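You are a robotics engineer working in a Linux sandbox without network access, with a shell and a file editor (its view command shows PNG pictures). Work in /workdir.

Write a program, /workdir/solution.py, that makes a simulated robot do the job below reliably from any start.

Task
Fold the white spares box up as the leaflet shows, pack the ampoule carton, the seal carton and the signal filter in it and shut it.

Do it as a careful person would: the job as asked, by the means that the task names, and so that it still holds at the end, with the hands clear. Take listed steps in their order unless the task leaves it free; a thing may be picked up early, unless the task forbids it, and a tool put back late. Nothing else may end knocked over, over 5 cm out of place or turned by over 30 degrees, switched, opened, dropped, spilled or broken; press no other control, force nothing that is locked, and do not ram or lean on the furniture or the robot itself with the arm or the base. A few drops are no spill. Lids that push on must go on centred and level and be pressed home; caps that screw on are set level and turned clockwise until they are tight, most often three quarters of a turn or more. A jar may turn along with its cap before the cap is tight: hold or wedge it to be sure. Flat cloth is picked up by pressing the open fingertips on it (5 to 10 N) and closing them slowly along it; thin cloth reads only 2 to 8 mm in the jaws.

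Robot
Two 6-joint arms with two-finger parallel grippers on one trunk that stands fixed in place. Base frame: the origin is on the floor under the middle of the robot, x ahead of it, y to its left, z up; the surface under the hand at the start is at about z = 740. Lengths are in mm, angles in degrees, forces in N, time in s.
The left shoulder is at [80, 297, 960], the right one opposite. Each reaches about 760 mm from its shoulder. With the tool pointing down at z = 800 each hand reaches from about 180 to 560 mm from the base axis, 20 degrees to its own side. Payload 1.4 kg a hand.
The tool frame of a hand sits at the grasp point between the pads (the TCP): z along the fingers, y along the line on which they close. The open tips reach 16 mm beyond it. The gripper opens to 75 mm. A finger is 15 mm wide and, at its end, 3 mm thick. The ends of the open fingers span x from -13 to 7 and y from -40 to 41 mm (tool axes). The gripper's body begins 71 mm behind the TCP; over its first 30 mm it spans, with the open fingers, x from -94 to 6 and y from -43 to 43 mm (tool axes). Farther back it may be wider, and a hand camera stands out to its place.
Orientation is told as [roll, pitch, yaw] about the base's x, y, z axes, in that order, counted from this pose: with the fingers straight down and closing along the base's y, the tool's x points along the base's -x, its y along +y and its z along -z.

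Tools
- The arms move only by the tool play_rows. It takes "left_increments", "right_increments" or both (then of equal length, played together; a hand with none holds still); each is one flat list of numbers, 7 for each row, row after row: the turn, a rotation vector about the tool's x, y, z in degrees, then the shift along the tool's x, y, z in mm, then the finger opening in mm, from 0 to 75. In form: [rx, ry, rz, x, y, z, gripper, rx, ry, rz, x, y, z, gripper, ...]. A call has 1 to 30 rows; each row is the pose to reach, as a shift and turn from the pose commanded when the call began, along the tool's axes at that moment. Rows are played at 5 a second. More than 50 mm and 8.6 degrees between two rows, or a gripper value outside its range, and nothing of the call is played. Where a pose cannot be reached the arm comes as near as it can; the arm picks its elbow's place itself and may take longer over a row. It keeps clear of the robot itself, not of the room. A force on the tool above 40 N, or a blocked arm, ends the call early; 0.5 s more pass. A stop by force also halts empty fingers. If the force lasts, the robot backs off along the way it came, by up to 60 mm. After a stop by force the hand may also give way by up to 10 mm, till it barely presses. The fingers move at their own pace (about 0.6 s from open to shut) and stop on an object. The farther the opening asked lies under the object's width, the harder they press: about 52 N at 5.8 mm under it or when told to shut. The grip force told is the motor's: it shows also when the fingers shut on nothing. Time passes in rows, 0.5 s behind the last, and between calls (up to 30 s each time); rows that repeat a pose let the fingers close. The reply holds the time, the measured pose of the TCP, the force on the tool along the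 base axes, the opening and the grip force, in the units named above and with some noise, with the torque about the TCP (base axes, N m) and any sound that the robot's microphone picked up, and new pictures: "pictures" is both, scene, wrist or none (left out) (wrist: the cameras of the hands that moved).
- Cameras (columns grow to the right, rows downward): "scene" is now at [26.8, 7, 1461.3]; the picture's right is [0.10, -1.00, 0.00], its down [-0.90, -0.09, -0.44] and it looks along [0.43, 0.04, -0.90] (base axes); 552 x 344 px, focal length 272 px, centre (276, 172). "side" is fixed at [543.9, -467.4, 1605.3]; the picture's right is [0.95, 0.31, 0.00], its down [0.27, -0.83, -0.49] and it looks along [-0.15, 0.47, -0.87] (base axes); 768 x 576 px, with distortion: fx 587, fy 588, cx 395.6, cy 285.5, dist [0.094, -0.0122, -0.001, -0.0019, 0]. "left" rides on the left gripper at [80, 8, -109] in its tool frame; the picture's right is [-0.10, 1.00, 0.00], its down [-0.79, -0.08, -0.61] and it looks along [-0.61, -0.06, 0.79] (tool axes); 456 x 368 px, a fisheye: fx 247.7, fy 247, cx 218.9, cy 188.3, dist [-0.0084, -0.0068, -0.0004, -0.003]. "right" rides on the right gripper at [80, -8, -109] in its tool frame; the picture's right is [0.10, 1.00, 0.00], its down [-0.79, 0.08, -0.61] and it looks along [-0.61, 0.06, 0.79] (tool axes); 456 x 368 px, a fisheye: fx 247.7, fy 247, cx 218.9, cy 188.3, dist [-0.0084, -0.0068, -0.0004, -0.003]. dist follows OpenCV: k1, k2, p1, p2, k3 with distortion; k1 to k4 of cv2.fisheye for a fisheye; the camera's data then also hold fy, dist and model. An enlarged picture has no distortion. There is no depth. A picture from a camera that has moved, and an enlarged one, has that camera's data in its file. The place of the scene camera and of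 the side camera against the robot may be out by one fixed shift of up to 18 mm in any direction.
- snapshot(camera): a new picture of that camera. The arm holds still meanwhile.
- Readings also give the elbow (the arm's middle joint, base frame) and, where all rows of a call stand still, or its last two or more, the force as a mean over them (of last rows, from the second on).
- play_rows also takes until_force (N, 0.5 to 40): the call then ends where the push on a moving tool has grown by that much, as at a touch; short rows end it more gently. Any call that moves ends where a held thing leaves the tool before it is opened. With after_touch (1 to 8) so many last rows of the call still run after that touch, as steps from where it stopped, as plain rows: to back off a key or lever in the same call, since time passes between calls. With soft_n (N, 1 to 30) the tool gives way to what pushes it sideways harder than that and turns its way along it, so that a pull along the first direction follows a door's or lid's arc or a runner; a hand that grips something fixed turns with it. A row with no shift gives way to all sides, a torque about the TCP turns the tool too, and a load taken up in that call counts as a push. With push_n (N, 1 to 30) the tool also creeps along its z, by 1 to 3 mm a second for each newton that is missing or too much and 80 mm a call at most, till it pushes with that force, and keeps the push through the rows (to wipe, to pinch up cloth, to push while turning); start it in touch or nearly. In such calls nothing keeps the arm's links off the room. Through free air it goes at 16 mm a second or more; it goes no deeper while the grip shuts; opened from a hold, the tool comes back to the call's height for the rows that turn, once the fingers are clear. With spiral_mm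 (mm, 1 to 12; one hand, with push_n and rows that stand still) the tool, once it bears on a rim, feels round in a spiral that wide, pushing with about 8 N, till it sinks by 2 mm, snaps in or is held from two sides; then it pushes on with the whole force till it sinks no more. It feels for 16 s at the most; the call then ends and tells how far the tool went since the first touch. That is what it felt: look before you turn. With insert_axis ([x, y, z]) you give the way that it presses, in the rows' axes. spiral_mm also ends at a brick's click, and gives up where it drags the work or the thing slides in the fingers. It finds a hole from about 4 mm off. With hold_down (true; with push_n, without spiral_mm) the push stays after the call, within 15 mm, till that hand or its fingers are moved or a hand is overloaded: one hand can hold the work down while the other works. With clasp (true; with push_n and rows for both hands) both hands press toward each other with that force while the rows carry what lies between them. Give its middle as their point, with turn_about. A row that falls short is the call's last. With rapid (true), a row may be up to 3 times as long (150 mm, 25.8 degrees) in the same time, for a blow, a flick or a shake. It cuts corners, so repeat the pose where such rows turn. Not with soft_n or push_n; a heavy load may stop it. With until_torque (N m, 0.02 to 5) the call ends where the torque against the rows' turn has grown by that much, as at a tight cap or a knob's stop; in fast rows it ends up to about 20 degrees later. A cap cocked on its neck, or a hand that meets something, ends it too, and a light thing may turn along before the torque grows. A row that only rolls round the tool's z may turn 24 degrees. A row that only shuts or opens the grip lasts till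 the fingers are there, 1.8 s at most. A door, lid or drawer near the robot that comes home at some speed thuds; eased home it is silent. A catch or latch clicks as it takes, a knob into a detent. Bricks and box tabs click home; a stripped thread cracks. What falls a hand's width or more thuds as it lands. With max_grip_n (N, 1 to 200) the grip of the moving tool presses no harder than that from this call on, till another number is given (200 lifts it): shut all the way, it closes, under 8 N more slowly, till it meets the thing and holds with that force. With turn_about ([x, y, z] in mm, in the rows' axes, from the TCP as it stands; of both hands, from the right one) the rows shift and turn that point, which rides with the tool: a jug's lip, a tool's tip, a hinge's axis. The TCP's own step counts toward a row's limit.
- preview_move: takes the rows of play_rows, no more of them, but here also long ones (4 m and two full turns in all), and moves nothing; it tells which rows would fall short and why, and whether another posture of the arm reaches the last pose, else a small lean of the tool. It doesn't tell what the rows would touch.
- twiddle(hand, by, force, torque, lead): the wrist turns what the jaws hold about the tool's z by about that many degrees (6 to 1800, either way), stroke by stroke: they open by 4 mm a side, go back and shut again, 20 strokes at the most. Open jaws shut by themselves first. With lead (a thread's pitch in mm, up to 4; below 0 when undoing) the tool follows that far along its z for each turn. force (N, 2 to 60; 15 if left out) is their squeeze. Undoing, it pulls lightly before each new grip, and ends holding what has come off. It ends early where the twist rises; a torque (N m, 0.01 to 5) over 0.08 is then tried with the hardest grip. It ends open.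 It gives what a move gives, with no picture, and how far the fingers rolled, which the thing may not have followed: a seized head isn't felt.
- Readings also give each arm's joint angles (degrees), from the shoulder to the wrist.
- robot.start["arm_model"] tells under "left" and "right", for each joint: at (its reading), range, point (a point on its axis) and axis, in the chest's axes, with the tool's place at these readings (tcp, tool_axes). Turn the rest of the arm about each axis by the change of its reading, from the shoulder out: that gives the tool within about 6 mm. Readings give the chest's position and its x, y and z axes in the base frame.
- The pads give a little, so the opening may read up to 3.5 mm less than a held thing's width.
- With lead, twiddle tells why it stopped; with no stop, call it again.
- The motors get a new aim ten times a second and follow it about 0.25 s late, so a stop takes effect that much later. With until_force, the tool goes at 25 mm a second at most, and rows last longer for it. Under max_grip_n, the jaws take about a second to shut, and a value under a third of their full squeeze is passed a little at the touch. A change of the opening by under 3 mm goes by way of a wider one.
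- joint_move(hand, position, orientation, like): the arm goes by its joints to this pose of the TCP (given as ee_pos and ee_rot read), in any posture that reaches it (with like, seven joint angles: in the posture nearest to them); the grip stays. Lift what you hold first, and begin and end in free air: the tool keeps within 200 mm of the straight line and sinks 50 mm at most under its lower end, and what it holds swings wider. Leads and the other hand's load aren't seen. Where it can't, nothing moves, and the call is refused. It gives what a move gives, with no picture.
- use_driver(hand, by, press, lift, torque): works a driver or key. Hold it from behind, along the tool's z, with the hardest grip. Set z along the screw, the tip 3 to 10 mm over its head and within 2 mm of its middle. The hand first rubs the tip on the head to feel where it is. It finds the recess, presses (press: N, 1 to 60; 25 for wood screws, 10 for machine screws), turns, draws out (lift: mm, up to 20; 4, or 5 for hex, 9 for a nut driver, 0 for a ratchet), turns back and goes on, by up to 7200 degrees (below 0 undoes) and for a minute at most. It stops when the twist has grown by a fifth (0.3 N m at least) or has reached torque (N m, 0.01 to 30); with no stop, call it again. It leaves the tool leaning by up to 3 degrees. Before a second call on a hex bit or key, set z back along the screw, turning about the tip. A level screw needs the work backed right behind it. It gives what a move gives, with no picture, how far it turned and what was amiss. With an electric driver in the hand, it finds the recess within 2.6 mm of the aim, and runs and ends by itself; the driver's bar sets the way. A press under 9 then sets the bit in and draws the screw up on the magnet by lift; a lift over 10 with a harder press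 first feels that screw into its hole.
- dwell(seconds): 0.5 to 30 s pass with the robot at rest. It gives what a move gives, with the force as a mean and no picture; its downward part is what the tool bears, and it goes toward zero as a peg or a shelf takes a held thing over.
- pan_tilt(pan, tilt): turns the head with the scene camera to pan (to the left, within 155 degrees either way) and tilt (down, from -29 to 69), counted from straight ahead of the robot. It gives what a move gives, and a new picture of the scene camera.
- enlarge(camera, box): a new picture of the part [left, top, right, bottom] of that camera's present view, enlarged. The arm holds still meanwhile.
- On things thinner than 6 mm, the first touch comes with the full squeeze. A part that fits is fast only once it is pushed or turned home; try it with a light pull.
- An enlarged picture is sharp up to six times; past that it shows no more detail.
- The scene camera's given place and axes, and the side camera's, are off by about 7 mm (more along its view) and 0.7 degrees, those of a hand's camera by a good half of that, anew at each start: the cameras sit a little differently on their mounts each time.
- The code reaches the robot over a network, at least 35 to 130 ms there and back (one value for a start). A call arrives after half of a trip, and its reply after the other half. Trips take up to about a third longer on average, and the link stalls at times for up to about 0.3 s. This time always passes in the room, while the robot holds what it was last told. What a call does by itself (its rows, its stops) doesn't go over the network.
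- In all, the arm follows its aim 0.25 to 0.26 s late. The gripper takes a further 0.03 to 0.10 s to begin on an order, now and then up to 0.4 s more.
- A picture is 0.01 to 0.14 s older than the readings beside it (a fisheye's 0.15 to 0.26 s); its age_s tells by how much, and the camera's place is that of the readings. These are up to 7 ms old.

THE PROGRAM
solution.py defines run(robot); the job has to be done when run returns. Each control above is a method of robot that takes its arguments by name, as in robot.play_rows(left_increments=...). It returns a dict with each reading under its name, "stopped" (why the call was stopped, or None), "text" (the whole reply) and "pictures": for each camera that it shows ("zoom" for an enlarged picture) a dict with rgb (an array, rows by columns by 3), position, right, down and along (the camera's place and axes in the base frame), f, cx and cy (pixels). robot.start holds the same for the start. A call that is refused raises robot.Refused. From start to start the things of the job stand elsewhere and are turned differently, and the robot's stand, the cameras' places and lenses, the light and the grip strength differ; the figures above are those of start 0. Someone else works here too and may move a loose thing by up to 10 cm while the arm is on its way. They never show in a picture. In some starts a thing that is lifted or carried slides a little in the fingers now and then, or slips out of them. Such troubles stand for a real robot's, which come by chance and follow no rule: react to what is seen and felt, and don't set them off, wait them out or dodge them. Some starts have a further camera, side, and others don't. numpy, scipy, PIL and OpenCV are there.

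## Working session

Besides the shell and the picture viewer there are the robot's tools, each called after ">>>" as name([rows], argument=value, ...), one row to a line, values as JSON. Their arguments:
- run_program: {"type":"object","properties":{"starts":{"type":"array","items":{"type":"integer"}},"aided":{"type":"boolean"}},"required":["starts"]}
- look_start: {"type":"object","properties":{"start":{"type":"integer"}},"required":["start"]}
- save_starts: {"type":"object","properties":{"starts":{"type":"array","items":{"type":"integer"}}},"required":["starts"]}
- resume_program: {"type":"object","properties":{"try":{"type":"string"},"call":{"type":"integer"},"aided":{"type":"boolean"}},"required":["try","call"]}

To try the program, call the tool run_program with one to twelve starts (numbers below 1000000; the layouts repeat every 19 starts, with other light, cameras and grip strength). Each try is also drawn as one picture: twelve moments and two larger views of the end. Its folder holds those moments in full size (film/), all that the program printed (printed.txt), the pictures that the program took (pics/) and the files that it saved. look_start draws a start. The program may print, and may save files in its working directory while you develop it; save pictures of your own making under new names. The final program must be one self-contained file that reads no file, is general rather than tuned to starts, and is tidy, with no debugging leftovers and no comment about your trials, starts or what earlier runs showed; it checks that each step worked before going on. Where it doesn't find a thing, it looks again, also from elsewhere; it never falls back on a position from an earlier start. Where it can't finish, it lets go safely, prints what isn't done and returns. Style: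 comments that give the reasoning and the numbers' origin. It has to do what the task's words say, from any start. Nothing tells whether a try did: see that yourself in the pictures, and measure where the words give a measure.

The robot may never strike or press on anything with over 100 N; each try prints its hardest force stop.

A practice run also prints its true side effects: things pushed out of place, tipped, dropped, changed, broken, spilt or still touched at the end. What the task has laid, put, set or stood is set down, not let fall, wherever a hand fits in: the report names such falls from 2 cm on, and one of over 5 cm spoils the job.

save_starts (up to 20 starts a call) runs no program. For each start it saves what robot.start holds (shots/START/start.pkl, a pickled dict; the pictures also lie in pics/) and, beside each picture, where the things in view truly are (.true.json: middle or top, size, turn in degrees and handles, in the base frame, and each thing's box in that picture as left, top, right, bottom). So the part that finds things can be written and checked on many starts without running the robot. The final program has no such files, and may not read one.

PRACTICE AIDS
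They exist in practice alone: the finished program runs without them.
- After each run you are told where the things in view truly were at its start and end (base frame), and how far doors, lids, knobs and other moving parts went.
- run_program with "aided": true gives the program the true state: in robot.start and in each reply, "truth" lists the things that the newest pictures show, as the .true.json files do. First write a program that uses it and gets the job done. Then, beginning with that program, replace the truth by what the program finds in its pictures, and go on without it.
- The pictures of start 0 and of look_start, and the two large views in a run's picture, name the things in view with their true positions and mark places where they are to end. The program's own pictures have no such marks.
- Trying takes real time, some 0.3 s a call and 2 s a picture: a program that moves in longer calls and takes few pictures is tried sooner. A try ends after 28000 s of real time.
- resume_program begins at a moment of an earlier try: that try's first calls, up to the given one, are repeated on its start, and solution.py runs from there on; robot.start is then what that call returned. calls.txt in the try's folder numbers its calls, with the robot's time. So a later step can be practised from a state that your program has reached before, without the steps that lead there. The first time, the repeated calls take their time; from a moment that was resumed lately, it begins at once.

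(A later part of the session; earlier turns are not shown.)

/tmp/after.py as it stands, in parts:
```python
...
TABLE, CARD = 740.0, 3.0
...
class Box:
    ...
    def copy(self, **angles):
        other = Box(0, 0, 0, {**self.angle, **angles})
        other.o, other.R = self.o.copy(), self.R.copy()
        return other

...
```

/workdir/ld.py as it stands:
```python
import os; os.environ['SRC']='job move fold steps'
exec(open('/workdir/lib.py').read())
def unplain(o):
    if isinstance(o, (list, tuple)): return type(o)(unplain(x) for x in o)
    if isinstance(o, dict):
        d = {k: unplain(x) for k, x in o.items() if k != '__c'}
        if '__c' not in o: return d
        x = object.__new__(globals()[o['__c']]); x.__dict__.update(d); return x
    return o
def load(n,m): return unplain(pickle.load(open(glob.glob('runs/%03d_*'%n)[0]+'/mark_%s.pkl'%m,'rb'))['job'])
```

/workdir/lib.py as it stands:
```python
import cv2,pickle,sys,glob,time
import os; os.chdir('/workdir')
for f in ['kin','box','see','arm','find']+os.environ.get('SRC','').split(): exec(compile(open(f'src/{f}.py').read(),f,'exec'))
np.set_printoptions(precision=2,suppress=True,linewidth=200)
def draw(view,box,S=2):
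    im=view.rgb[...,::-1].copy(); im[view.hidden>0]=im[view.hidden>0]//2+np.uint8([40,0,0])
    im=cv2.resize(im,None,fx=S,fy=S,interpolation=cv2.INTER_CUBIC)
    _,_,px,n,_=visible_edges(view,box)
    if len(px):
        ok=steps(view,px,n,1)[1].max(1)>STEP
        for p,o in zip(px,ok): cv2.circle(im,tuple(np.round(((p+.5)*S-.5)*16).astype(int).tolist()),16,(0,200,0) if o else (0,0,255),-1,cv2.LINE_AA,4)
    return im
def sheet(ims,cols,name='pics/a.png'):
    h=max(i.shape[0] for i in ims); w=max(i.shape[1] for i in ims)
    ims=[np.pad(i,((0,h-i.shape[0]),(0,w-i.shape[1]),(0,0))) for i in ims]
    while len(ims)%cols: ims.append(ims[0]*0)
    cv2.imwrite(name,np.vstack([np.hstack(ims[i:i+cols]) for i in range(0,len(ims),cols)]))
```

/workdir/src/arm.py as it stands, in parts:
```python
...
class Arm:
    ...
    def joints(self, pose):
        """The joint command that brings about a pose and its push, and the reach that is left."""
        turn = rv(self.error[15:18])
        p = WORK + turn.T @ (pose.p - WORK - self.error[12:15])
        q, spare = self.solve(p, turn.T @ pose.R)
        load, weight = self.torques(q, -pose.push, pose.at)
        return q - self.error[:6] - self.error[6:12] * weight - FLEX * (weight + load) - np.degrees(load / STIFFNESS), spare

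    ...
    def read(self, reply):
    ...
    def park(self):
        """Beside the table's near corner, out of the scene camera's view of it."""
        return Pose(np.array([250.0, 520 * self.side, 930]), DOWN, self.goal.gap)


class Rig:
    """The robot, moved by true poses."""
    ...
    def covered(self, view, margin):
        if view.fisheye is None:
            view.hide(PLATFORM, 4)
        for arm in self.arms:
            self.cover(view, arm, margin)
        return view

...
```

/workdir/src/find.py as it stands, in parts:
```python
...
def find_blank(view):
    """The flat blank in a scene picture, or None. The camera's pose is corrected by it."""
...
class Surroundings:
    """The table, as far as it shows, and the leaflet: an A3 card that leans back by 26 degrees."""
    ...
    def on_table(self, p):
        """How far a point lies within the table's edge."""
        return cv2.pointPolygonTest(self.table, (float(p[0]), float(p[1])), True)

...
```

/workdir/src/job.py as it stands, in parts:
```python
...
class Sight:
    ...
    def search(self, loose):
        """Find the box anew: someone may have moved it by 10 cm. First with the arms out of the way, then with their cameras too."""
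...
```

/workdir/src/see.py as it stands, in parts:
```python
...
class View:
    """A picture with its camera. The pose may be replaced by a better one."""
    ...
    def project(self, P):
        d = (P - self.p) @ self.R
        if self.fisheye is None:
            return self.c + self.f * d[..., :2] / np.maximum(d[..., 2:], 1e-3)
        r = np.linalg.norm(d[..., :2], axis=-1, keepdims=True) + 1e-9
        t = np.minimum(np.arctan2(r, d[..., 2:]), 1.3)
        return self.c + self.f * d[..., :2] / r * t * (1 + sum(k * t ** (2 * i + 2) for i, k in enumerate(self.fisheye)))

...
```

```bash
cd /workdir; sed -n 1,70p src/see.py; cat t_x.py | head -40; ls; ls runs | tail -40; nproc
```

```text
# ---------------------------------------------------------------- cameras and the fit of the box to a picture
class View:
    """A picture with its camera. The pose may be replaced by a better one."""

    def __init__(self, picture, doubt=(0, 0)):
        self.doubt = doubt                                                # how far the pose may be out: mm, degrees
        self.rgb = np.asarray(picture['rgb'])
        self.p = np.array(picture['position'], float)
        self.R = Rot.from_matrix(np.column_stack([picture[k] for k in ('right', 'down', 'along')])).as_matrix()
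        self.f = np.array([picture['f'], picture.get('fy', picture['f'])], float)
        self.c = np.array([picture['cx'], picture['cy']]) - 0.5          # to indices of pixel centres
        self.fisheye = picture['dist'] if picture.get('model') == 'fisheye' else None
        # White card against brown table and brown flutes shows best in blue; the logarithm takes the light's level out.
        blue = self.rgb[..., 2].astype(np.float32)
        self.level = np.log(blue + 0.1 * np.percentile(blue, 90) + 1).astype(np.float32)
        self.hidden = np.zeros(blue.shape, np.uint8)
        if self.fisheye is not None:                                      # the lens is black beyond 56 degrees
            rows, columns = np.indices(blue.shape)
            self.hidden[np.hypot(columns - self.c[0], rows - self.c[1]) > 0.96 * self.f[0]] = 1

    def project(self, P):
        d = (P - self.p) @ self.R
        if self.fisheye is None:
            return self.c + self.f * d[..., :2] / np.maximum(d[..., 2:], 1e-3)
        r = np.linalg.norm(d[..., :2], axis=-1, keepdims=True) + 1e-9
        t = np.minimum(np.arctan2(r, d[..., 2:]), 1.3)
        return self.c + self.f * d[..., :2] / r * t * (1 + sum(k * t ** (2 * i + 2) for i, k in enumerate(self.fisheye)))

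    def ray(self, pixel):
        xy = (np.asarray(pixel, float) - self.c) / self.f
        if self.fisheye is not None:
            r = t = np.linalg.norm(xy, axis=-1, keepdims=True) + 1e-9
            for _ in range(6):
                t = r / (1 + sum(k * t ** (2 * i + 2) for i, k in enumerate(self.fisheye)))
            xy = xy / r * np.tan(np.minimum(t, 1.4))
        d = np.concatenate([xy, np.ones_like(xy[..., :1])], -1) @ self.R.T
        return d / np.linalg.norm(d, axis=-1, keepdims=True)

    def on_level(self, pixel, z):
        d = self.ray(pixel)
        return self.p + d * (z - self.p[2]) / np.minimum(d[..., 2:], -1e-3)

    def shows(self, pixel, margin=3):
        h, w = self.hidden.shape
        x, y = np.round(pixel).astype(int).T
        within = (x >= margin) & (x < w - margin) & (y >= margin) & (y < h - margin)
        return within & (self.hidden[y.clip(0, h - 1), x.clip(0, w - 1)] == 0)

    def hide(self, points, margin=0):
        """Mark what the convex hull of these points covers."""
        points = points[(points - self.p) @ self.R[:, 2] > 5]
        if len(points) > 2:
            hull = cv2.convexHull(self.project(points).clip(-3000, 3000).astype(np.int32))
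            cv2.fillConvexPoly(self.hidden, hull, 1)
            cv2.polylines(self.hidden, [hull], True, 1, 2 * margin + 1)


def sample(image, pixel):
    pixel = np.asarray(pixel, np.float32)
    flat = pixel.reshape(pixel.shape[0], -1, 2)
    return cv2.remap(image, flat[..., 0], flat[..., 1], cv2.INTER_LINEAR,
                     borderMode=cv2.BORDER_REPLICATE).reshape(pixel.shape[:-1] + image.shape[2:])


def first_panel(frames, eye, P):
    """How far along each line from the eye through P the first panel lies (1 is at P; inf if there is none)."""
    nearest = np.full(len(P), np.inf)
    for R, t, (parent, _, _, outline) in zip(frames[0], frames[1], PANELS.values()):
exec(open('/workdir/ld.py').read())
def log(*a): pass
def J(run,st,m='fold_lid'):
    job=unplain(pickle.load(open('runs/%03d_start%d/mark_%s.pkl'%(run,st,m),'rb'))['job']); job.wary=0; return job
def holding(box): return across(box, -22, CARD, -25, 0, push=(0, -20), u=40)
def taking(arm,box,name, lift, short):
    there, steep = lid_grip(box, name, box.angle[name]), lid_grip(box, name, box.angle[name], lift, lean=name == 'flap')
    pose = touching(there.p + there.R @ TIP, steep.R, 55, [0, 0, 16 + short])
    return pose.rolled(-np.clip(arm.overroll(pose, 8), -20, 20))
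def parts(job,arm,pose,beside=None):
    q, spare = arm.joints(pose); sl=np.minimum(q - arm.limits[:, 0], arm.limits[:, 1] - q)
    p, R = arm.chain(q)[:2]; points = p + HAND @ R.T
    off = (p + GUARDED @ R.T)[:, ::2] - GUARDED_EDGE
    tips = np.array([[0, side * (pose.gap / 2 + 3), 16] for side in (-1, 1)])
    d=dict(reach=spare-10,guard=(np.hypot(*off.clip(0).T) + off.max(1).clip(max=0)).min() - 26,plat=(points - PLATFORM[-1])[:, ::2].max(1).min() - 6,
      foot=arm.off_foot(p,R),leaf=job.around.off_leaflet(pose.p + np.r_[HAND,tips] @ pose.R.T))
    d['J%d'%sl.argmin()]=3*sl.min()
    if beside is not None: d['arms']=cdist(arm.forearm(pose), job.rig.other(arm).forearm(beside)).min() - 155
    k=min(d,key=d.get); return k,round(d[k])
def plat(b):
    e=b.edges(); return (e-PLATFORM[-1])[:,::2].max(1).min(), e[(e-PLATFORM[-1])[:,::2].max(1).argmin()].round()
if __name__=='__main__':
  for run,st in ((78,135),(78,154),(76,117)):
    job=J(run,st); holder,arm=job.hands; print(st,'leaflet',job.around.foot.round(), to_rv(job.around.R).round(),'err',arm.error[:6].round(1),arm.error[12:15].round(),'box',job.box.o.round(),job.box.angle['back'])
    for x,y,yaw in ((358,-105,15),(315,-115,15),(335,-115,15),(355,-70,22),(345,-100,7),(335,-100,0)):
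        for lift in (0,12,32):
            b=Box(x,y,yaw,job.box.angle).copy(back=41); n='wing+'
            out=[parts(job,arm,taking(arm,b,n,lift,s)) for s in (70,0)]+[parts(job,arm,lid_grip(b,n,a,lift),holding(b)) for a in (0,32,63,95,126,158)]
            print(x,y,yaw,lift,'fits %.0f plat %.0f'%(job.fits(b),plat(b)[0]),'hold %s %d |'%parts(job,holder,holding(b)),' '.join('%s %d'%o for o in out))
e1.py
e_a.py
e_b.py
ed.py
exp.py
exp_ear.py
exp_pinch.py
fin
geo.py
l2
l3
l4
lc
ld.py
lg
lg2
lib.py
lt
lv
mk
mont.py
old
pics
rect.py
rg.py
ri.py
runs
rv.py
sheet.py
shots
sm
solution.py
src
st.py
start0
summ.py
sv.py
sv2.py
t.py
t10.py
t11.py
t2.py
t3.py
t5.py
t6.py
t7.py
t8.py
t8b.py
t9.py
t_a.py
t_b.py
t_cal.py
t_e1.py
t_e2.py
t_e3.py
t_e4.py
t_fl.py
t_pv.py
t_pv2.py
t_pv3.py
t_pv4.py
t_pv5.py
t_ramp.py
t_rb.py
t_sl.py
t_sv.py
t_tidy.py
t_w.py
t_w2.py
t_w3.py
t_w4.py
t_w5.py
t_w6.py
t_w7.py
t_w8.py
t_wig.py
t_wrap.py
t_x.py
t_x2.py
t_x3.py
t_x4.py
unused.py
075_start74
075_start75
076_start100
076_start101
076_start102
076_start103
076_start104
076_start105
076_start106
076_start111
076_start116
076_start117
076_start95
076_start99
077_start133
077_start134
077_start135
077_start136
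077_start137
077_start144
077_start145
077_start146
077_start147
077_start148
077_start150
077_start151
078_start135
078_start154
079_start135
079_start157
079_start158
079_start159
079_start160
079_start161
079_start162
079_start168
079_start171
079_start173
079_start174
079_start192
2
```

```bash
cd /workdir; grep -n "def covered" -A28 src/arm.py; cat runs/079_start174/pics/009_scene.json; ls runs/079_start174; sed -n 1,14p runs/079_start174/calls.txt | cut -c1-200
```

```text
360:    def covered(self, view, margin):
361-        if view.fisheye is None:
362-            view.hide(PLATFORM, 4)
363-        for arm in self.arms:
364-            self.cover(view, arm, margin)
365-        return view
366-
367-    def rest(self):
368-        self.call('dwell', seconds=0.5)     # a fisheye's picture is up to a quarter of a second old
{"position": [30.8, -0.0, 1464.2], "right": [0.0, -1.0, 0.0], "down": [-0.8824, 0.0, -0.4705], "along": [0.4705, 0.0, -0.8824], "f": 265.0, "cx": 276.0, "cy": 172.0, "age_s": 0.046}calls.txt
film
film.png
pics
printed.txt
solution.py
1 0.8 s play_rows
2 1.5 s joint_move
3 3.9 s play_rows
4 4.7 s play_rows
5 5.4 s joint_move
6 8.6 s play_rows
7 9.8 s pan_tilt
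8 9.9 s snapshot
9 14.0 s play_rows
10 15.1 s dwell
11 15.1 s snapshot
12 18.4 s play_rows
13 19.5 s dwell
14 19.6 s snapshot
```

```bash
cd /workdir; cat sv2.py | head -50; cat t_sv.py | head -50; sed -n 325,366p src/arm.py; grep -n "class Rig" -A32 src/arm.py; grep -n "def park" -A8 src/arm.py
```

```text
exec(open('/workdir/ld.py').read())
def V(d):
    v=object.__new__(View); v.__dict__.update({k:(x.copy() if hasattr(x,'copy') else x) for k,x in d.items()})
    blue=v.rgb[...,2].astype(np.float32); v.level=np.log(blue+0.1*np.percentile(blue,90)+1).astype(np.float32); return v
def survey(n):
    out,rig=pickle.load(open('runs/052_start%d/sv.pkl'%n,'rb'))
    return {k:(V(x) if k!='truth' else x) for k,x in out.items()},unplain(rig)
NS=[19,21,3,23,28,10,30,17,37]
def run(robot):
    J=Folder(Count(robot)); rig=J.rig; out={}
    for a in rig.arms: rig.travel(a,a.park())
    rig.call('pan_tilt',pan=0,tilt=62); J.scene_error=np.zeros(3),np.eye(3)
    J.scene=v=J.scene_view(); T0=dict(Count.truth); out['full']=v.__dict__.copy(); out['truth']=T0
    for k in ITEMS:
        if k in T0: out[k]=J.scene_view(np.array(T0[k]['centre'],float),240).__dict__.copy()
    for o in out.values(): o.pop('level',None)
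    pickle.dump((out,plain(rig)),open('sv.pkl','wb'))
    rig.call('pan_tilt',pan=150,tilt=-29)
    for a in rig.arms: rig.travel(a,Pose(np.array([120,a.side*640.,1000]),tool_axes([0,a.side,-.1],UP),75))
        """Up to a clear height, across, and down to a pose in free air."""
        arm.trim = np.zeros(3)
        start, end = [arm.eased(end.raised(max(0, height - end.p[2]))) for end in (arm.goal, pose)]
        rows = self.line(arm.goal, start, speed=200)
        if not arm.in_step:     # after a stop the commanded pose is unknown, and only a joint move sets it anew
            self.play({arm: rows})
            log('  resync', arm.name, arm.sent[0] - arm.told[0])  # DEV
            arm.sent, rows = arm.told, []
            with suppress(Trouble):
                self.call('joint_move', hand=arm.name, position=arm.told[0].tolist(), like=np.insert(arm.q, 2, 0).tolist(),
                          orientation=Rot.from_matrix(arm.told[1] @ DOWN).as_euler('xyz', degrees=True).tolist())
                arm.in_step = True
        rows += self.line(start, *map(arm.eased, arm.ways(start, end, 3)), end, speed=230, spin=42) + self.line(end, pose, speed=200)
        if not self.play({arm: rows}):
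            if not again or np.linalg.norm(arm.p - pose.p) > 30:
                raise Trouble('the %s hand was stopped on its way' % arm.name)
            self.travel(arm, pose, 0, again=False)      # it is all but there

    def cover(self, view, arm, margin):
        """Mark what an arm hides in a view."""
        for side in (-1, 1):
            view.hide(arm.point(finger_points(arm.gap, side)), margin)
        view.hide(arm.point(block((6, -30, -94), (-46, 46), (-71, -100))), margin)
        if np.linalg.norm(view.p - arm.point(arm.mount[0])) > 30:
            view.hide(arm.point(np.r_[LENS, block((0, -75), (-30, 30), (-100, -200))]), margin)
            points = arm.chain(arm.q)[2]
            for a, b in zip(points[1:4], points[2:5]):
                view.hide(np.r_[a + block(*[(-50, 50)] * 3), b + block(*[(-50, 50)] * 3)], margin)

    def hand_view(self, arm, doubt, margin=5):
        """A picture of a hand's camera, placed by the calibrated arm."""
        view = View(self.call('snapshot', camera=arm.name)['pictures'][arm.name], doubt)
        view.p, view.R = arm.camera(arm.p, arm.R, arm.error)
        return self.covered(view, margin)

    def covered(self, view, margin):
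        if view.fisheye is None:
            view.hide(PLATFORM, 4)
        for arm in self.arms:
            self.cover(view, arm, margin)
        return view

222:class Rig:
223-    """The robot, moved by true poses."""
224-
225-    def __init__(self, robot):
226-        self.robot, self.clicks = robot, 0
227-        self.arms = [Arm(name, robot.start) for name in ('left', 'right')]
228-
229-    def call(self, control, **arguments):
230-        try:
231-            reply = getattr(self.robot, control)(**arguments)
232-        except self.robot.Refused as refusal:
233-            raise Trouble('%s was refused: %s' % (control, refusal))
234-        self.clicks += sum(line.count('click') for line in reply['text'].splitlines() if line.startswith('heard'))
235-        if 'clock' in reply:
236-            for arm in self.arms:
237-                arm.read(reply)
238-        return reply
239-
240-    def other(self, arm):
241-        return self.arms[arm is self.arms[0]]
242-
243-    def play(self, paths, laden=False, **options):
244-        """Play a row for each pose, of one arm or of both together. Tells whether the rows ran to their end."""
245-        count = max(map(len, paths.values()))
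246-        ahead = {arm: [arm.command(pose) for pose in path + path[-1:] * (count - len(path))] for arm, path in paths.items()}
247-        for arm, path in paths.items():
248-            arm.goal = path[-1]
249-        slips = 0
250-        while all(ahead.values()):
251-            ahead = self.in_rows(ahead)
252-            arguments, played = {}, 30
253-            for arm, rows in ahead.items():
254-                p, R = arm.sent
217:    def park(self):
218-        """Beside the table's near corner, out of the scene camera's view of it."""
219-        return Pose(np.array([250.0, 520 * self.side, 930]), DOWN, self.goal.gap)
220-
221-
222-class Rig:
223-    """The robot, moved by true poses."""
224-
225-    def __init__(self, robot):
```

View /workdir/runs/079_start174/pics/009_scene.png

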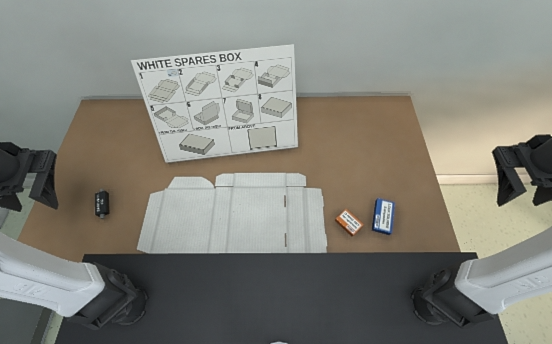

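```bash
cd /workdir; ls shots | wc -l; ls shots | tr '\n' ' '; grep -n "def read" -A16 src/arm.py; grep -n "class Arm" -A30 src/arm.py | head -50; ls runs/*/pics/009_scene.png | wc -l; ls runs/*/pics/008_scene.png | wc -l; python3 - <<'E'
import json,glob
f=sorted(glob.glob('/workdir/shots/*/pics/*scene.true.json'))
print(len(f)); d=json.load(open(f[0])); print(json.dumps(d)[:2500])
E
```

```text
39
0 1 10 11 12 13 14 15 16 17 18 19 2 20 21 22 23 24 25 26 27 28 29 3 30 31 32 33 34 35 36 37 38 4 5 6 7 8 9 188:    def read(self, reply):
189-        key = self.name + '_'
190-        self.told = np.array(reply[key + 'ee_pos']), Rot.from_euler('xyz', reply[key + 'ee_rot'], degrees=True).as_matrix() @ DOWN
191-        self.q = self.solve(*self.told)[0]
192-        self.force, self.gap, self.grip = np.array(reply[key + 'contact_force']), reply[key + 'finger_gap'], reply[key + 'grasp_force']
193-        self.load, self.weight = self.torques(self.q, self.force, np.zeros(3))
194-        self.load += self.chain(self.q)[3] @ reply[key + 'ft_torque']
195-        self.p, self.R = self.truly(self.q, self.load, self.weight, self.error)
196-
197-    def point(self, at):
198-        return self.p + np.asarray(at, float) @ self.R.T
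199-
200-    def calibrate(self, sightings):
201-        """Fit the arm's errors to where its camera truly was: (joints, weight, place, axes, information) each."""
202-        # The model is good to about half a millimetre and 0.15 degrees, however good a picture is.
203-        floor = np.diag([0.5] * 3 + [0.15] * 3) ** 2
204-        scales = [np.linalg.cholesky(np.linalg.inv(np.linalg.inv(s[4] + 1e-3 * np.eye(6)) / 4 + floor)).T for s in sightings]
64:class Arm:
65-    """One arm: its kinematics, its errors as the hand camera shows them, its readings and its aim."""
66-
67-    def __init__(self, name, start):
68-        model, chest = start['arm_model'][name], np.array(start['chest position'])
69-        self.name, self.side = name, 1 if name == 'left' else -1
70-        self.q0, self.limits = np.array(model['at'])[JOINTS], np.array(model['range'])[JOINTS]
71-        self.points = np.array(model['point'])[JOINTS] + chest
72-        self.axes = np.array([unit(model['axis'][j]) for j in JOINTS])
73-        self.p0, self.R0 = model['tcp'] + chest, Rot.from_matrix(np.array(model['tool_axes']).T).as_matrix()
74-        self.skew = [np.cross(np.eye(3), axis) for axis in self.axes]
75-        # The arm lies in an upright plane; there its links are complex numbers (outward + i upward), the hand pointing down.
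76-        centre = self.points[5] + self.axes[5] * ((self.points[4] - self.points[5]) @ self.axes[5])
77-        plane = np.cross(self.axes[1], UP) + 1j * UP
78-        self.wrist, self.shoulder = (centre - self.p0) @ self.R0, (self.points[1] - self.points[0]) @ plane
79-        self.links = np.diff(np.r_[self.points[1:4], [centre]] @ plane) * [1, 1, -1j / np.exp(1j * np.angle(self.R0[:, 2] @ plane))]
80-        self.sense = np.sign([self.axes[0] @ UP, 1, 1, 1, self.axes[4] @ plane.real, self.axes[5] @ self.R0[:, 2]])
81-        self.zero = np.zeros(6)
82-        self.zero = self.q0 - self.solve(self.p0, self.R0)[0]
83-        self.error = np.zeros(len(UNKNOWN))
84-        self.read(start)
85-        self.sent = self.told                       # the commanded pose, in the robot's own reckoning
86-        self.goal, self.trim, self.in_step = Pose(self.p, self.R, 75), np.zeros(3), False
87-        view = View(start['pictures'][name])
88-        self.mount = (view.p - self.told[0]) @ self.told[1], self.told[1].T @ view.R
89-
90-    def chain(self, q):
91-        """The tool's place and axes, and each joint's point and axis, at these joint angles."""
92-        R, t, points, axes = np.eye(3), np.zeros(3), [], []
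93-        for K, axis, point, d in zip(self.skew, self.axes, self.points, np.radians(q - self.q0)):
94-            points.append(R @ point + t)
156
156
39
{"time_s": 0.0, "things": [{"name": "white spares box", "centre": [404.0, 127.0, 741.0], "size": [203.0, 163.0, 3.0], "yaw": -171.0, "tilt": 0, "foot_top_z": [740.0, 743.0], "box": [214, 130, 273, 195]}, {"name": "ampoule carton", "centre": [305.0, -240.0, 750.0], "size": [92.0, 48.0, 20.0], "yaw": 169.0, "tilt": 0, "foot_top_z": [740.0, 760.0], "box": [361, 184, 385, 222]}, {"name": "white spares box inside", "top": [404.0, 125.0, 743.0], "size": [176.0, 126.0], "yaw": -171.0}, {"name": "seal carton", "centre": [448.0, -326.0, 750.0], "size": [62.0, 42.0, 20.0], "yaw": 103.0, "tilt": 0, "foot_top_z": [740.0, 760.0], "box": [387, 150, 414, 168]}, {"name": "signal filter", "centre": [331.0, 407.0, 750.0], "size": [94.0, 30.0, 20.0], "yaw": -118.0, "tilt": 0, "foot_top_z": [740.0, 760.0], "box": [128, 162, 155, 184]}, {"name": "white spares box right lid wing", "centre": [320.0, -97.0, 741.0], "handles": [[309.0, -110.0, 741.0]], "moves": "turns", "axis": [-0.15, 0.99, 0.0], "pivot": [338.0, -92.0, 741.0], "now": 0.0, "shut_open": [90.0, 0.0], "box": [293, 187, 343, 202]}, {"name": "white spares box wall top", "centre": [384.0, 259.0, 741.0], "moves": "turns", "axis": [0.99, 0.15, 0.0], "pivot": [384.0, 255.0, 741.0], "now": -0.0, "shut_open": [90.0, 0.0], "box": [194, 134, 201, 195]}, {"name": "white spares box front wall", "centre": [388.0, 231.0, 741.0], "moves": "turns", "axis": [0.99, 0.15, 0.0], "pivot": [392.0, 208.0, 741.0], "now": -0.0, "shut_open": [90.0, 0.0], "box": [196, 132, 217, 196]}, {"name": "white spares box inner wall", "centre": [380.0, 285.0, 741.0], "handles": [[378.0, 301.0, 741.0]], "moves": "turns",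 "axis": [0.99, 0.15, 0.0], "pivot": [383.0, 262.0, 741.0], "now": 0.0, "shut_open": [90.0, 0.0], "box": [177, 134, 199, 195]}, {"name": "white spares box right front ear", "centre": [264.0, 214.0, 741.0], "handles": [[264.0, 238.0, 741.0]], "moves": "turns", "axis": [0.99, 0.15, 0.0], "pivot": [267.0, 185.0, 741.0], "now": -0.0, "shut_open": [90.0, 0.0], "box": [192, 195, 215, 211]}, {"name": "white spares box lid", "centre": [434.0, -77.0, 741.0], "moves": "turns", "axis": [-0.99, -0.15, 0.0], "pivot": [423.0, -1.0, 741.0], "now": 0.0, "shut_open": [90.0, 0.0], "box": [286, 129, 346, 190]}, {"name": "white spares box right back ear", "centre": [295.0, 4.0, 741.0], "handles": [[302.0, -15.0, 741.0]], "moves": "turns", "axis": [-0.99, -0.15, 0.0], "pivot": [290.0, 31.0, 741.0], "now": 0.0, "shut_open": [90.0, 0.0], "box": [272, 192, 293, 
```

```bash
cd /workdir; cat > t_tab.py <<'E'
# cache the corrected first scene view and blank for many runs
exec(open('/workdir/ld.py').read())
import json,re,types
from PIL import Image
start=pickle.load(open('shots/0/start.pkl','rb'))
def make(d):
    pic=json.load(open(d+'/pics/009_scene.json')); pic['rgb']=np.array(Image.open(d+'/pics/009_scene.png').convert('RGB'))
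    rig=Rig(types.SimpleNamespace(start=start))
    for a in rig.arms:
        pose=a.park(); a.q=a.joints(pose)[0]; a.p,a.R=pose.p,pose.R
    v=rig.covered(View(pic,(12,0.7)),3)
    return v,find_blank(v)
if __name__=='__main__':
    part=int(sys.argv[1]); out={}; seen_=set()
    ds=sorted(glob.glob('runs/*/pics/009_scene.png'),reverse=True); todo=[]
    for f in ds:
        d=f[:-len('/pics/009_scene.png')]; st=int(re.search(r'start(\d+)',d).group(1))
        if st in seen_: continue
        seen_.add(st); todo.append((st,d))
    for st,d in todo[part::2]:
        t=time.time(); v,b=make(d)
        print(st,d,b and b.o.round(),'%.1f'%(time.time()-t),flush=True)
        if b is not None: out[st]=(v.__dict__,b.__dict__)
    pickle.dump(out,open('tab%d.pkl'%part,'wb'))
E
export OMP_NUM_THREADS=1 OPENBLAS_NUM_THREADS=1
(timeout 400 python3 t_tab.py 0 > tab0.log 2>&1 &) ; timeout 400 python3 t_tab.py 1 > tab1.log 2>&1; sleep 5; wc -l tab0.log tab1.log; grep None tab?.log; tail -3 tab0.log
```

```text
  47 tab0.log
  46 tab1.log
  93 total
17 runs/057_start17 [428.   9. 740.] 0.5
13 runs/057_start13 [441.  12. 740.] 0.5
10 runs/052_start10 [ 428. -138.  740.] 0.5
```

```bash
cd /workdir; cat > t_tab2.py <<'E'
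exec(open('/workdir/ld.py').read())
def obj(c,d): x=object.__new__(c); x.__dict__.update(d); return x
ALL={}
for k in (0,1): ALL.update({st:(obj(View,v),obj(Box,b)) for st,(v,b) in pickle.load(open('tab%d.pkl'%k,'rb')).items()})
def pic(v,hulls,st):
    im=v.rgb[...,::-1].copy()
    for h,c in zip(hulls,((0,0,255),(0,255,0))):
        P=np.c_[h[:,0],np.full(len(h),TABLE)]
        cv2.polylines(im,[np.round(v.project(P)).astype(np.int32)],True,c,1,cv2.LINE_AA)
    cv2.putText(im,'%d/%d'%(st,st%19),(5,20),0,0.6,(0,255,255),2); return im
if __name__=='__main__':
    H={}
    for st in sorted(ALL,key=lambda s:(s%19,s)):
        v,b=ALL[st]; a=Surroundings(v,b); H[st]=a.table; t=a.table[:,0]
        def edge(x,s):
            ys=np.arange(0,700)*s; return ys[[a.on_table((x,y))>0 for y in ys]][-1]
        print(st%19,st,'x',t[:,0].min(),t[:,0].max(),'right',[edge(x,-1) for x in (300,400,500)],'left',[edge(x,1) for x in (300,400,500)])
    pickle.dump(H,open('hull_old.pkl','wb'))
    sheet([cv2.resize(pic(ALL[174][0],[H[174]],174),None,fx=2,fy=2)],1)
E
python3 t_tab2.py
```

```text
0 19 x 207.0 798.0 right [np.int64(-560), np.int64(-562), np.int64(-564)] left [np.int64(584), np.int64(612), np.int64(612)]
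0 57 x 204.0 798.0 right [np.int64(-572), np.int64(-576), np.int64(-578)] left [np.int64(592), np.int64(602), np.int64(603)]
0 76 x 207.0 789.0 right [np.int64(-568), np.int64(-568), np.int64(-568)] left [np.int64(582), np.int64(607), np.int64(610)]
0 95 x 204.0 786.0 right [np.int64(-557), np.int64(-560), np.int64(-561)] left [np.int64(595), np.int64(618), np.int64(618)]
0 133 x 213.0 798.0 right [np.int64(-569), np.int64(-570), np.int64(-571)] left [np.int64(588), np.int64(612), np.int64(614)]
0 171 x 210.0 789.0 right [np.int64(-563), np.int64(-565), np.int64(-566)] left [np.int64(582), np.int64(616), np.int64(617)]
1 20 x 165.60826 783.0 right [np.int64(-472), np.int64(-471), np.int64(-470)] left [np.int64(589), np.int64(638), np.int64(678)]
1 39 x 169.80894 777.0 right [np.int64(-538), np.int64(-631), np.int64(-678)] left [np.int64(590), np.int64(639), np.int64(678)]
1 58 x 168.79861 786.0 right [np.int64(-468), np.int64(-471), np.int64(-473)] left [np.int64(591), np.int64(635), np.int64(678)]
1 134 x 173.80365 789.0 right [np.int64(-478), np.int64(-478), np.int64(-478)] left [np.int64(585), np.int64(647), np.int64(678)]
2 2 x 160.82663 741.0 right [np.int64(-517), np.int64(-517), np.int64(-517)] left [np.int64(598), np.int64(651), np.int64(660)]
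2 21 x 152.68234 735.0 right [np.int64(-515), np.int64(-517), np.int64(-517)] left [np.int64(598), np.int64(649), np.int64(663)]
2 40 x 151.61859 735.0 right [np.int64(-526), np.int64(-526), np.int64(-526)] left [np.int64(592), np.int64(639), np.int64(652)]
2 59 x 138.56622 720.0 right [np.int64(-526), np.int64(-526), np.int64(-526)] left [np.int64(599), np.int64(648), np.int64(654)]
2 78 x 149.80826 732.0 right [np.int64(-524), np.int64(-526), np.int64(-526)] left [np.int64(597), np.int64(646), np.int64(654)]
2 116 x 151.89568 732.0 right [np.int64(-523), np.int64(-523), np.int64(-523)] left [np.int64(601), np.int64(650), np.int64(654)]
2 135 x 134.37103 723.0 right [np.int64(-524), np.int64(-526), np.int64(-526)] left [np.int64(596), np.int64(650), np.int64(654)]
2 154 x 164.97807 753.0 right [np.int64(-525), np.int64(-527), np.int64(-529)] left [np.int64(591), np.int64(634), np.int64(654)]
2 173 x 153.08951 744.0 right [np.int64(-507), np.int64(-509), np.int64(-510)] left [np.int64(595), np.int64(642), np.int64(669)]
2 192 x 142.81256 729.0 right [np.int64(-514), np.int64(-514), np.int64(-514)] left [np.int64(595), np.int64(642), np.int64(665)]
3 3 x 182.28445 747.0 right [np.int64(-469), np.int64(-469), np.int64(-469)] left [np.int64(601), np.int64(650), np.int64(678)]
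3 41 x 170.54393 729.0 right [np.int64(-470), np.int64(-471), np.int64(-472)] left [np.int64(593), np.int64(635), np.int64(676)]
3 60 x 165.20128 726.0 right [np.int64(-460), np.int64(-460), np.int64(-460)] left [np.int64(601), np.int64(649), np.int64(678)]
3 79 x 176.33931 735.0 right [np.int64(-465), np.int64(-466), np.int64(-466)] left [np.int64(593), np.int64(634), np.int64(676)]
3 117 x 182.75876 738.0 right [np.int64(-475), np.int64(-475), np.int64(-475)] left [np.int64(594), np.int64(637), np.int64(678)]
3 136 x 167.74063 723.0 right [np.int64(-478), np.int64(-478), np.int64(-476)] left [np.int64(605), np.int64(652), np.int64(678)]
3 174 x 159.11133 720.0 right [np.int64(-535), np.int64(-630), np.int64(-678)] left [np.int64(610), np.int64(654), np.int64(678)]
4 23 x 231.0 798.0 right [np.int64(-563), np.int64(-566), np.int64(-567)] left [np.int64(591), np.int64(615), np.int64(617)]
4 42 x 210.0 798.0 right [np.int64(-580), np.int64(-584), np.int64(-585)] left [np.int64(587), np.int64(594), np.int64(594)]
4 61 x 225.0 798.0 right [np.int64(-566), np.int64(-569), np.int64(-571)] left [np.int64(595), np.int64(610), np.int64(612)]
4 99 x 216.0 798.0 right [np.int64(-575), np.int64(-577), np.int64(-577)] left [np.int64(592), np.int64(607), np.int64(610)]
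4 137 x 216.0 798.0 right [np.int64(-565), np.int64(-565), np.int64(-565)] left [np.int64(600), np.int64(614), np.int64(617)]
5 24 x 179.55664 774.0 right [np.int64(-562), np.int64(-563), np.int64(-564)] left [np.int64(594), np.int64(616), np.int64(618)]
5 62 x 180.70445 771.0 right [np.int64(-556), np.int64(-556), np.int64(-556)] left [np.int64(597), np.int64(621), np.int64(621)]
5 100 x 204.0 798.0 right [np.int64(-572), np.int64(-575), np.int64(-575)] left [np.int64(598), np.int64(609), np.int64(609)]
5 157 x 202.9429 798.0 right [np.int64(-566), np.int64(-567), np.int64(-569)] left [np.int64(598), np.int64(615), np.int64(615)]
6 25 x 213.0 798.0 right [np.int64(-566), np.int64(-569), np.int64(-572)] left [np.int64(589), np.int64(611), np.int64(612)]
6 63 x 210.0 798.0 right [np.int64(-551), np.int64(-553), np.int64(-553)] left [np.int64(597), np.int64(623), np.int64(627)]
6 101 x 222.0 798.0 right [np.int64(-569), np.int64(-572), np.int64(-572)] left [np.int64(592), np.int64(612), np.int64(612)]
6 158 x 222.0 798.0 right [np.int64(-563), np.int64(-564), np.int64(-566)] left [np.int64(584), np.int64(612), np.int64(612)]
7 26 x 178.74112 786.0 right [np.int64(-454), np.int64(-454), np.int64(-454)] left [np.int64(585), np.int64(631), np.int64(674)]
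7 45 x 180.32256 789.0 right [np.int64(-465), np.int64(-466), np.int64(-466)] left [np.int64(587), np.int64(634), np.int64(674)]
7 64 x 169.72258 780.0 right [np.int64(-475), np.int64(-475), np.int64(-474)] left [np.int64(592), np.int64(637), np.int64(678)]
7 102 x 182.28761 798.0 right [np.int64(-476), np.int64(-476), np.int64(-477)] left [np.int64(592), np.int64(638), np.int64(674)]
7 159 x 180.28252 786.0 right [np.int64(-479), np.int64(-480), np.int64(-481)] left [np.int64(590), np.int64(642), np.int64(672)]
8 27 x 210.0 798.0 right [np.int64(-559), np.int64(-559), np.int64(-559)] left [np.int64(593), np.int64(618), np.int64(619)]
8 46 x 228.0 798.0 right [np.int64(-588), np.int64(-633), np.int64(-675)] left [np.int64(604), np.int64(617), np.int64(619)]
8 65 x 207.0 798.0 right [np.int64(-554), np.int64(-556), np.int64(-556)] left [np.int64(598), np.int64(626), np.int64(629)]
8 103 x 213.0 798.0 right [np.int64(-568), np.int64(-568), np.int64(-567)] left [np.int64(579), np.int64(616), np.int64(619)]
8 160 x 210.0 798.0 right [np.int64(-570), np.int64(-574), np.int64(-577)] left [np.int64(598), np.int64(606), np.int64(606)]
9 28 x 270.0 798.0 right [np.int64(-594), np.int64(-615), np.int64(-616)] left [np.int64(559), np.int64(561), np.int64(561)]
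9 47 x 261.0 798.0 right [np.int64(-583), np.int64(-632), np.int64(-634)] left [np.int64(547), np.int64(549), np.int64(549)]
9 66 x 273.0 798.0 right [np.int64(-590), np.int64(-629), np.int64(-630)] left [np.int64(550), np.int64(553), np.int64(554)]
9 104 x 249.0 798.0 right [np.int64(-591), np.int64(-632), np.int64(-671)] left [np.int64(565), np.int64(567), np.int64(569)]
9 161 x 258.0 798.0 right [np.int64(-586), np.int64(-629), np.int64(-630)] left [np.int64(552), np.int64(552), np.int64(552)]
10 10 x 216.0 798.0 right [np.int64(-576), np.int64(-644), np.int64(-678)] left [np.int64(504), np.int64(504), np.int64(503)]
10 29 x 222.0 798.0 right [np.int64(-587), np.int64(-639), np.int64(-671)] left [np.int64(505), np.int64(507), np.int64(509)]
10 67 x 204.0 798.0 right [np.int64(-576), np.int64(-625), np.int64(-671)] left [np.int64(498), np.int64(498), np.int64(498)]
10 86 x 210.0 798.0 right [np.int64(-583), np.int64(-637), np.int64(-670)] left [np.int64(511), np.int64(513), np.int64(514)]
10 105 x 210.0 798.0 right [np.int64(-586), np.int64(-628), np.int64(-669)] left [np.int64(501), np.int64(501), np.int64(501)]
10 162 x 204.0 798.0 right [np.int64(-581), np.int64(-629), np.int64(-670)] left [np.int64(511), np.int64(512), np.int64(513)]
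11 30 x 210.0 798.0 right [np.int64(-581), np.int64(-611), np.int64(-613)] left [np.int64(570), np.int64(570), np.int64(570)]
11 68 x 216.0 798.0 right [np.int64(-579), np.int64(-621), np.int64(-622)] left [np.int64(553), np.int64(555), np.int64(555)]
11 87 x 204.0 798.0 right [np.int64(-589), np.int64(-598), np.int64(-598)] left [np.int64(577), np.int64(579), np.int64(579)]
11 106 x 213.0 798.0 right [np.int64(-583), np.int64(-611), np.int64(-613)] left [np.int64(567), np.int64(567), np.int64(567)]
11 144 x 207.0 798.0 right [np.int64(-592), np.int64(-612), np.int64(-614)] left [np.int64(564), np.int64(564), np.int64(564)]
12 31 x 213.0 798.0 right [np.int64(-563), np.int64(-566), np.int64(-566)] left [np.int64(582), np.int64(612), np.int64(612)]
12 69 x 207.0 798.0 right [np.int64(-557), np.int64(-560), np.int64(-562)] left [np.int64(588), np.int64(618), np.int64(618)]
12 145 x 219.0 798.0 right [np.int64(-562), np.int64(-562), np.int64(-562)] left [np.int64(595), np.int64(615), np.int64(616)]
13 13 x 210.0 798.0 right [np.int64(-523), np.int64(-523), np.int64(-523)] left [np.int64(600), np.int64(640), np.int64(656)]
13 51 x 213.0 798.0 right [np.int64(-520), np.int64(-520), np.int64(-520)] left [np.int64(590), np.int64(637), np.int64(654)]
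13 70 x 219.0 798.0 right [np.int64(-511), np.int64(-511), np.int64(-511)] left [np.int64(593), np.int64(643), np.int64(667)]
13 146 x 210.0 798.0 right [np.int64(-512), np.int64(-513), np.int64(-514)] left [np.int64(588), np.int64(653), np.int64(672)]
14 33 x 180.40479 780.0 right [np.int64(-563), np.int64(-565), np.int64(-565)] left [np.int64(592), np.int64(615), np.int64(615)]
14 71 x 189.10109 792.0 right [np.int64(-575), np.int64(-581), np.int64(-587)] left [np.int64(599), np.int64(606), np.int64(606)]
14 147 x 195.78746 798.0 right [np.int64(-563), np.int64(-565), np.int64(-566)] left [np.int64(601), np.int64(615), np.int64(615)]
15 15 x 170.5054 789.0 right [np.int64(-586), np.int64(-610), np.int64(-610)] left [np.int64(568), np.int64(570), np.int64(570)]
15 53 x 166.29144 786.0 right [np.int64(-587), np.int64(-619), np.int64(-619)] left [np.int64(562), np.int64(564), np.int64(565)]
15 72 x 176.79303 795.0 right [np.int64(-588), np.int64(-625), np.int64(-625)] left [np.int64(553), np.int64(555), np.int64(555)]
15 148 x 165.28094 783.0 right [np.int64(-590), np.int64(-640), np.int64(-679)] left [np.int64(559), np.int64(561), np.int64(561)]
16 16 x 204.0 795.0 right [np.int64(-586), np.int64(-623), np.int64(-629)] left [np.int64(556), np.int64(558), np.int64(559)]
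16 54 x 216.0 798.0 right [np.int64(-578), np.int64(-606), np.int64(-608)] left [np.int64(574), np.int64(576), np.int64(576)]
16 73 x 213.0 768.0 right [np.int64(-572), np.int64(-629), np.int64(-632)] left [np.int64(550), np.int64(552), np.int64(552)]
16 111 x 201.0 786.0 right [np.int64(-586), np.int64(-617), np.int64(-619)] left [np.int64(559), np.int64(562), np.int64(563)]
16 168 x 213.0 798.0 right [np.int64(-582), np.int64(-602), np.int64(-604)] left [np.int64(579), np.int64(579), np.int64(579)]
17 17 x 204.0 798.0 right [np.int64(-508), np.int64(-508), np.int64(-507)] left [np.int64(600), np.int64(640), np.int64(672)]
17 55 x 207.0 798.0 right [np.int64(-500), np.int64(-500), np.int64(-501)] left [np.int64(597), np.int64(647), np.int64(678)]
17 74 x 207.0 798.0 right [np.int64(-512), np.int64(-514), np.int64(-514)] left [np.int64(591), np.int64(635), np.int64(669)]
17 93 x 222.0 798.0 right [np.int64(-493), np.int64(-493), np.int64(-493)] left [np.int64(600), np.int64(643), np.int64(678)]
17 150 x 231.0 798.0 right [np.int64(-496), np.int64(-496), np.int64(-496)] left [np.int64(608), np.int64(661), np.int64(678)]
18 37 x 191.5049 783.0 right [np.int64(-582), np.int64(-623), np.int64(-652)] left [np.int64(523), np.int64(526), np.int64(527)]
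18 75 x 203.03609 798.0 right [np.int64(-583), np.int64(-637), np.int64(-649)] left [np.int64(532), np.int64(533), np.int64(534)]
18 151 x 192.82574 792.0 right [np.int64(-598), np.int64(-640), np.int64(-649)] left [np.int64(531), np.int64(531), np.int64(531)]
```

View /workdir/pics/a.png

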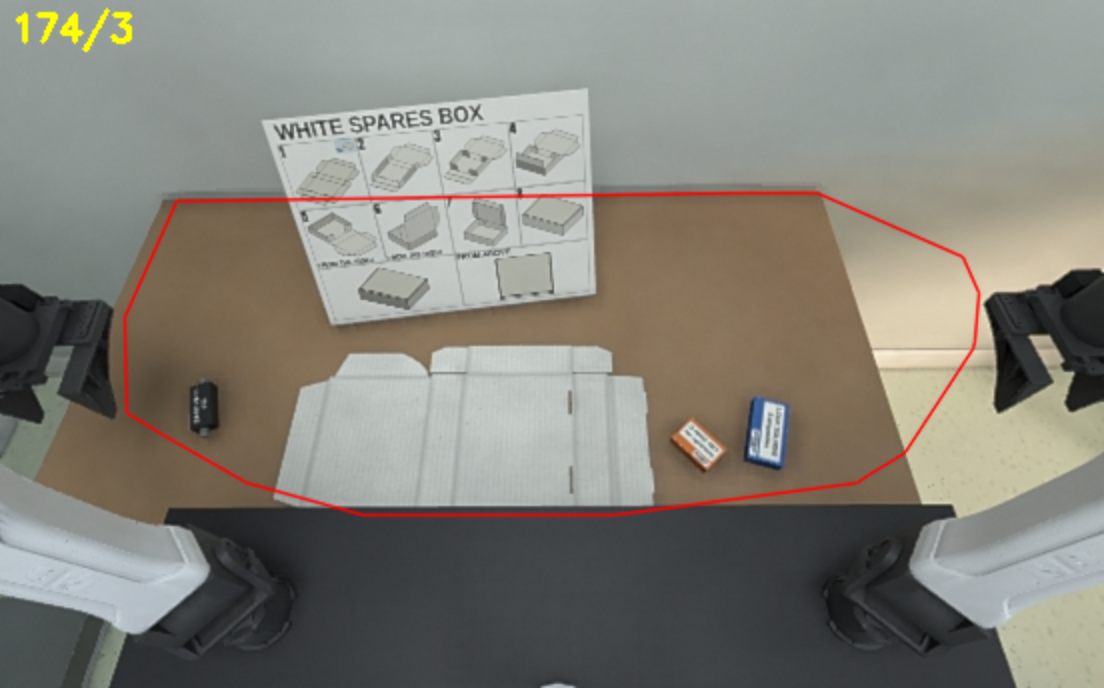

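```bash
cd /workdir; cat > t_tab3.py <<'E'
exec(open('t_tab2.py').read().split("if __name__")[0])
H=pickle.load(open('hull_old.pkl','rb'))
sheet([pic(ALL[s][0],[H[s]],s) for s in (39,46,104,148,71,150,42,10,66)],3)
E
python3 t_tab3.py
```

```text
(no output)
```

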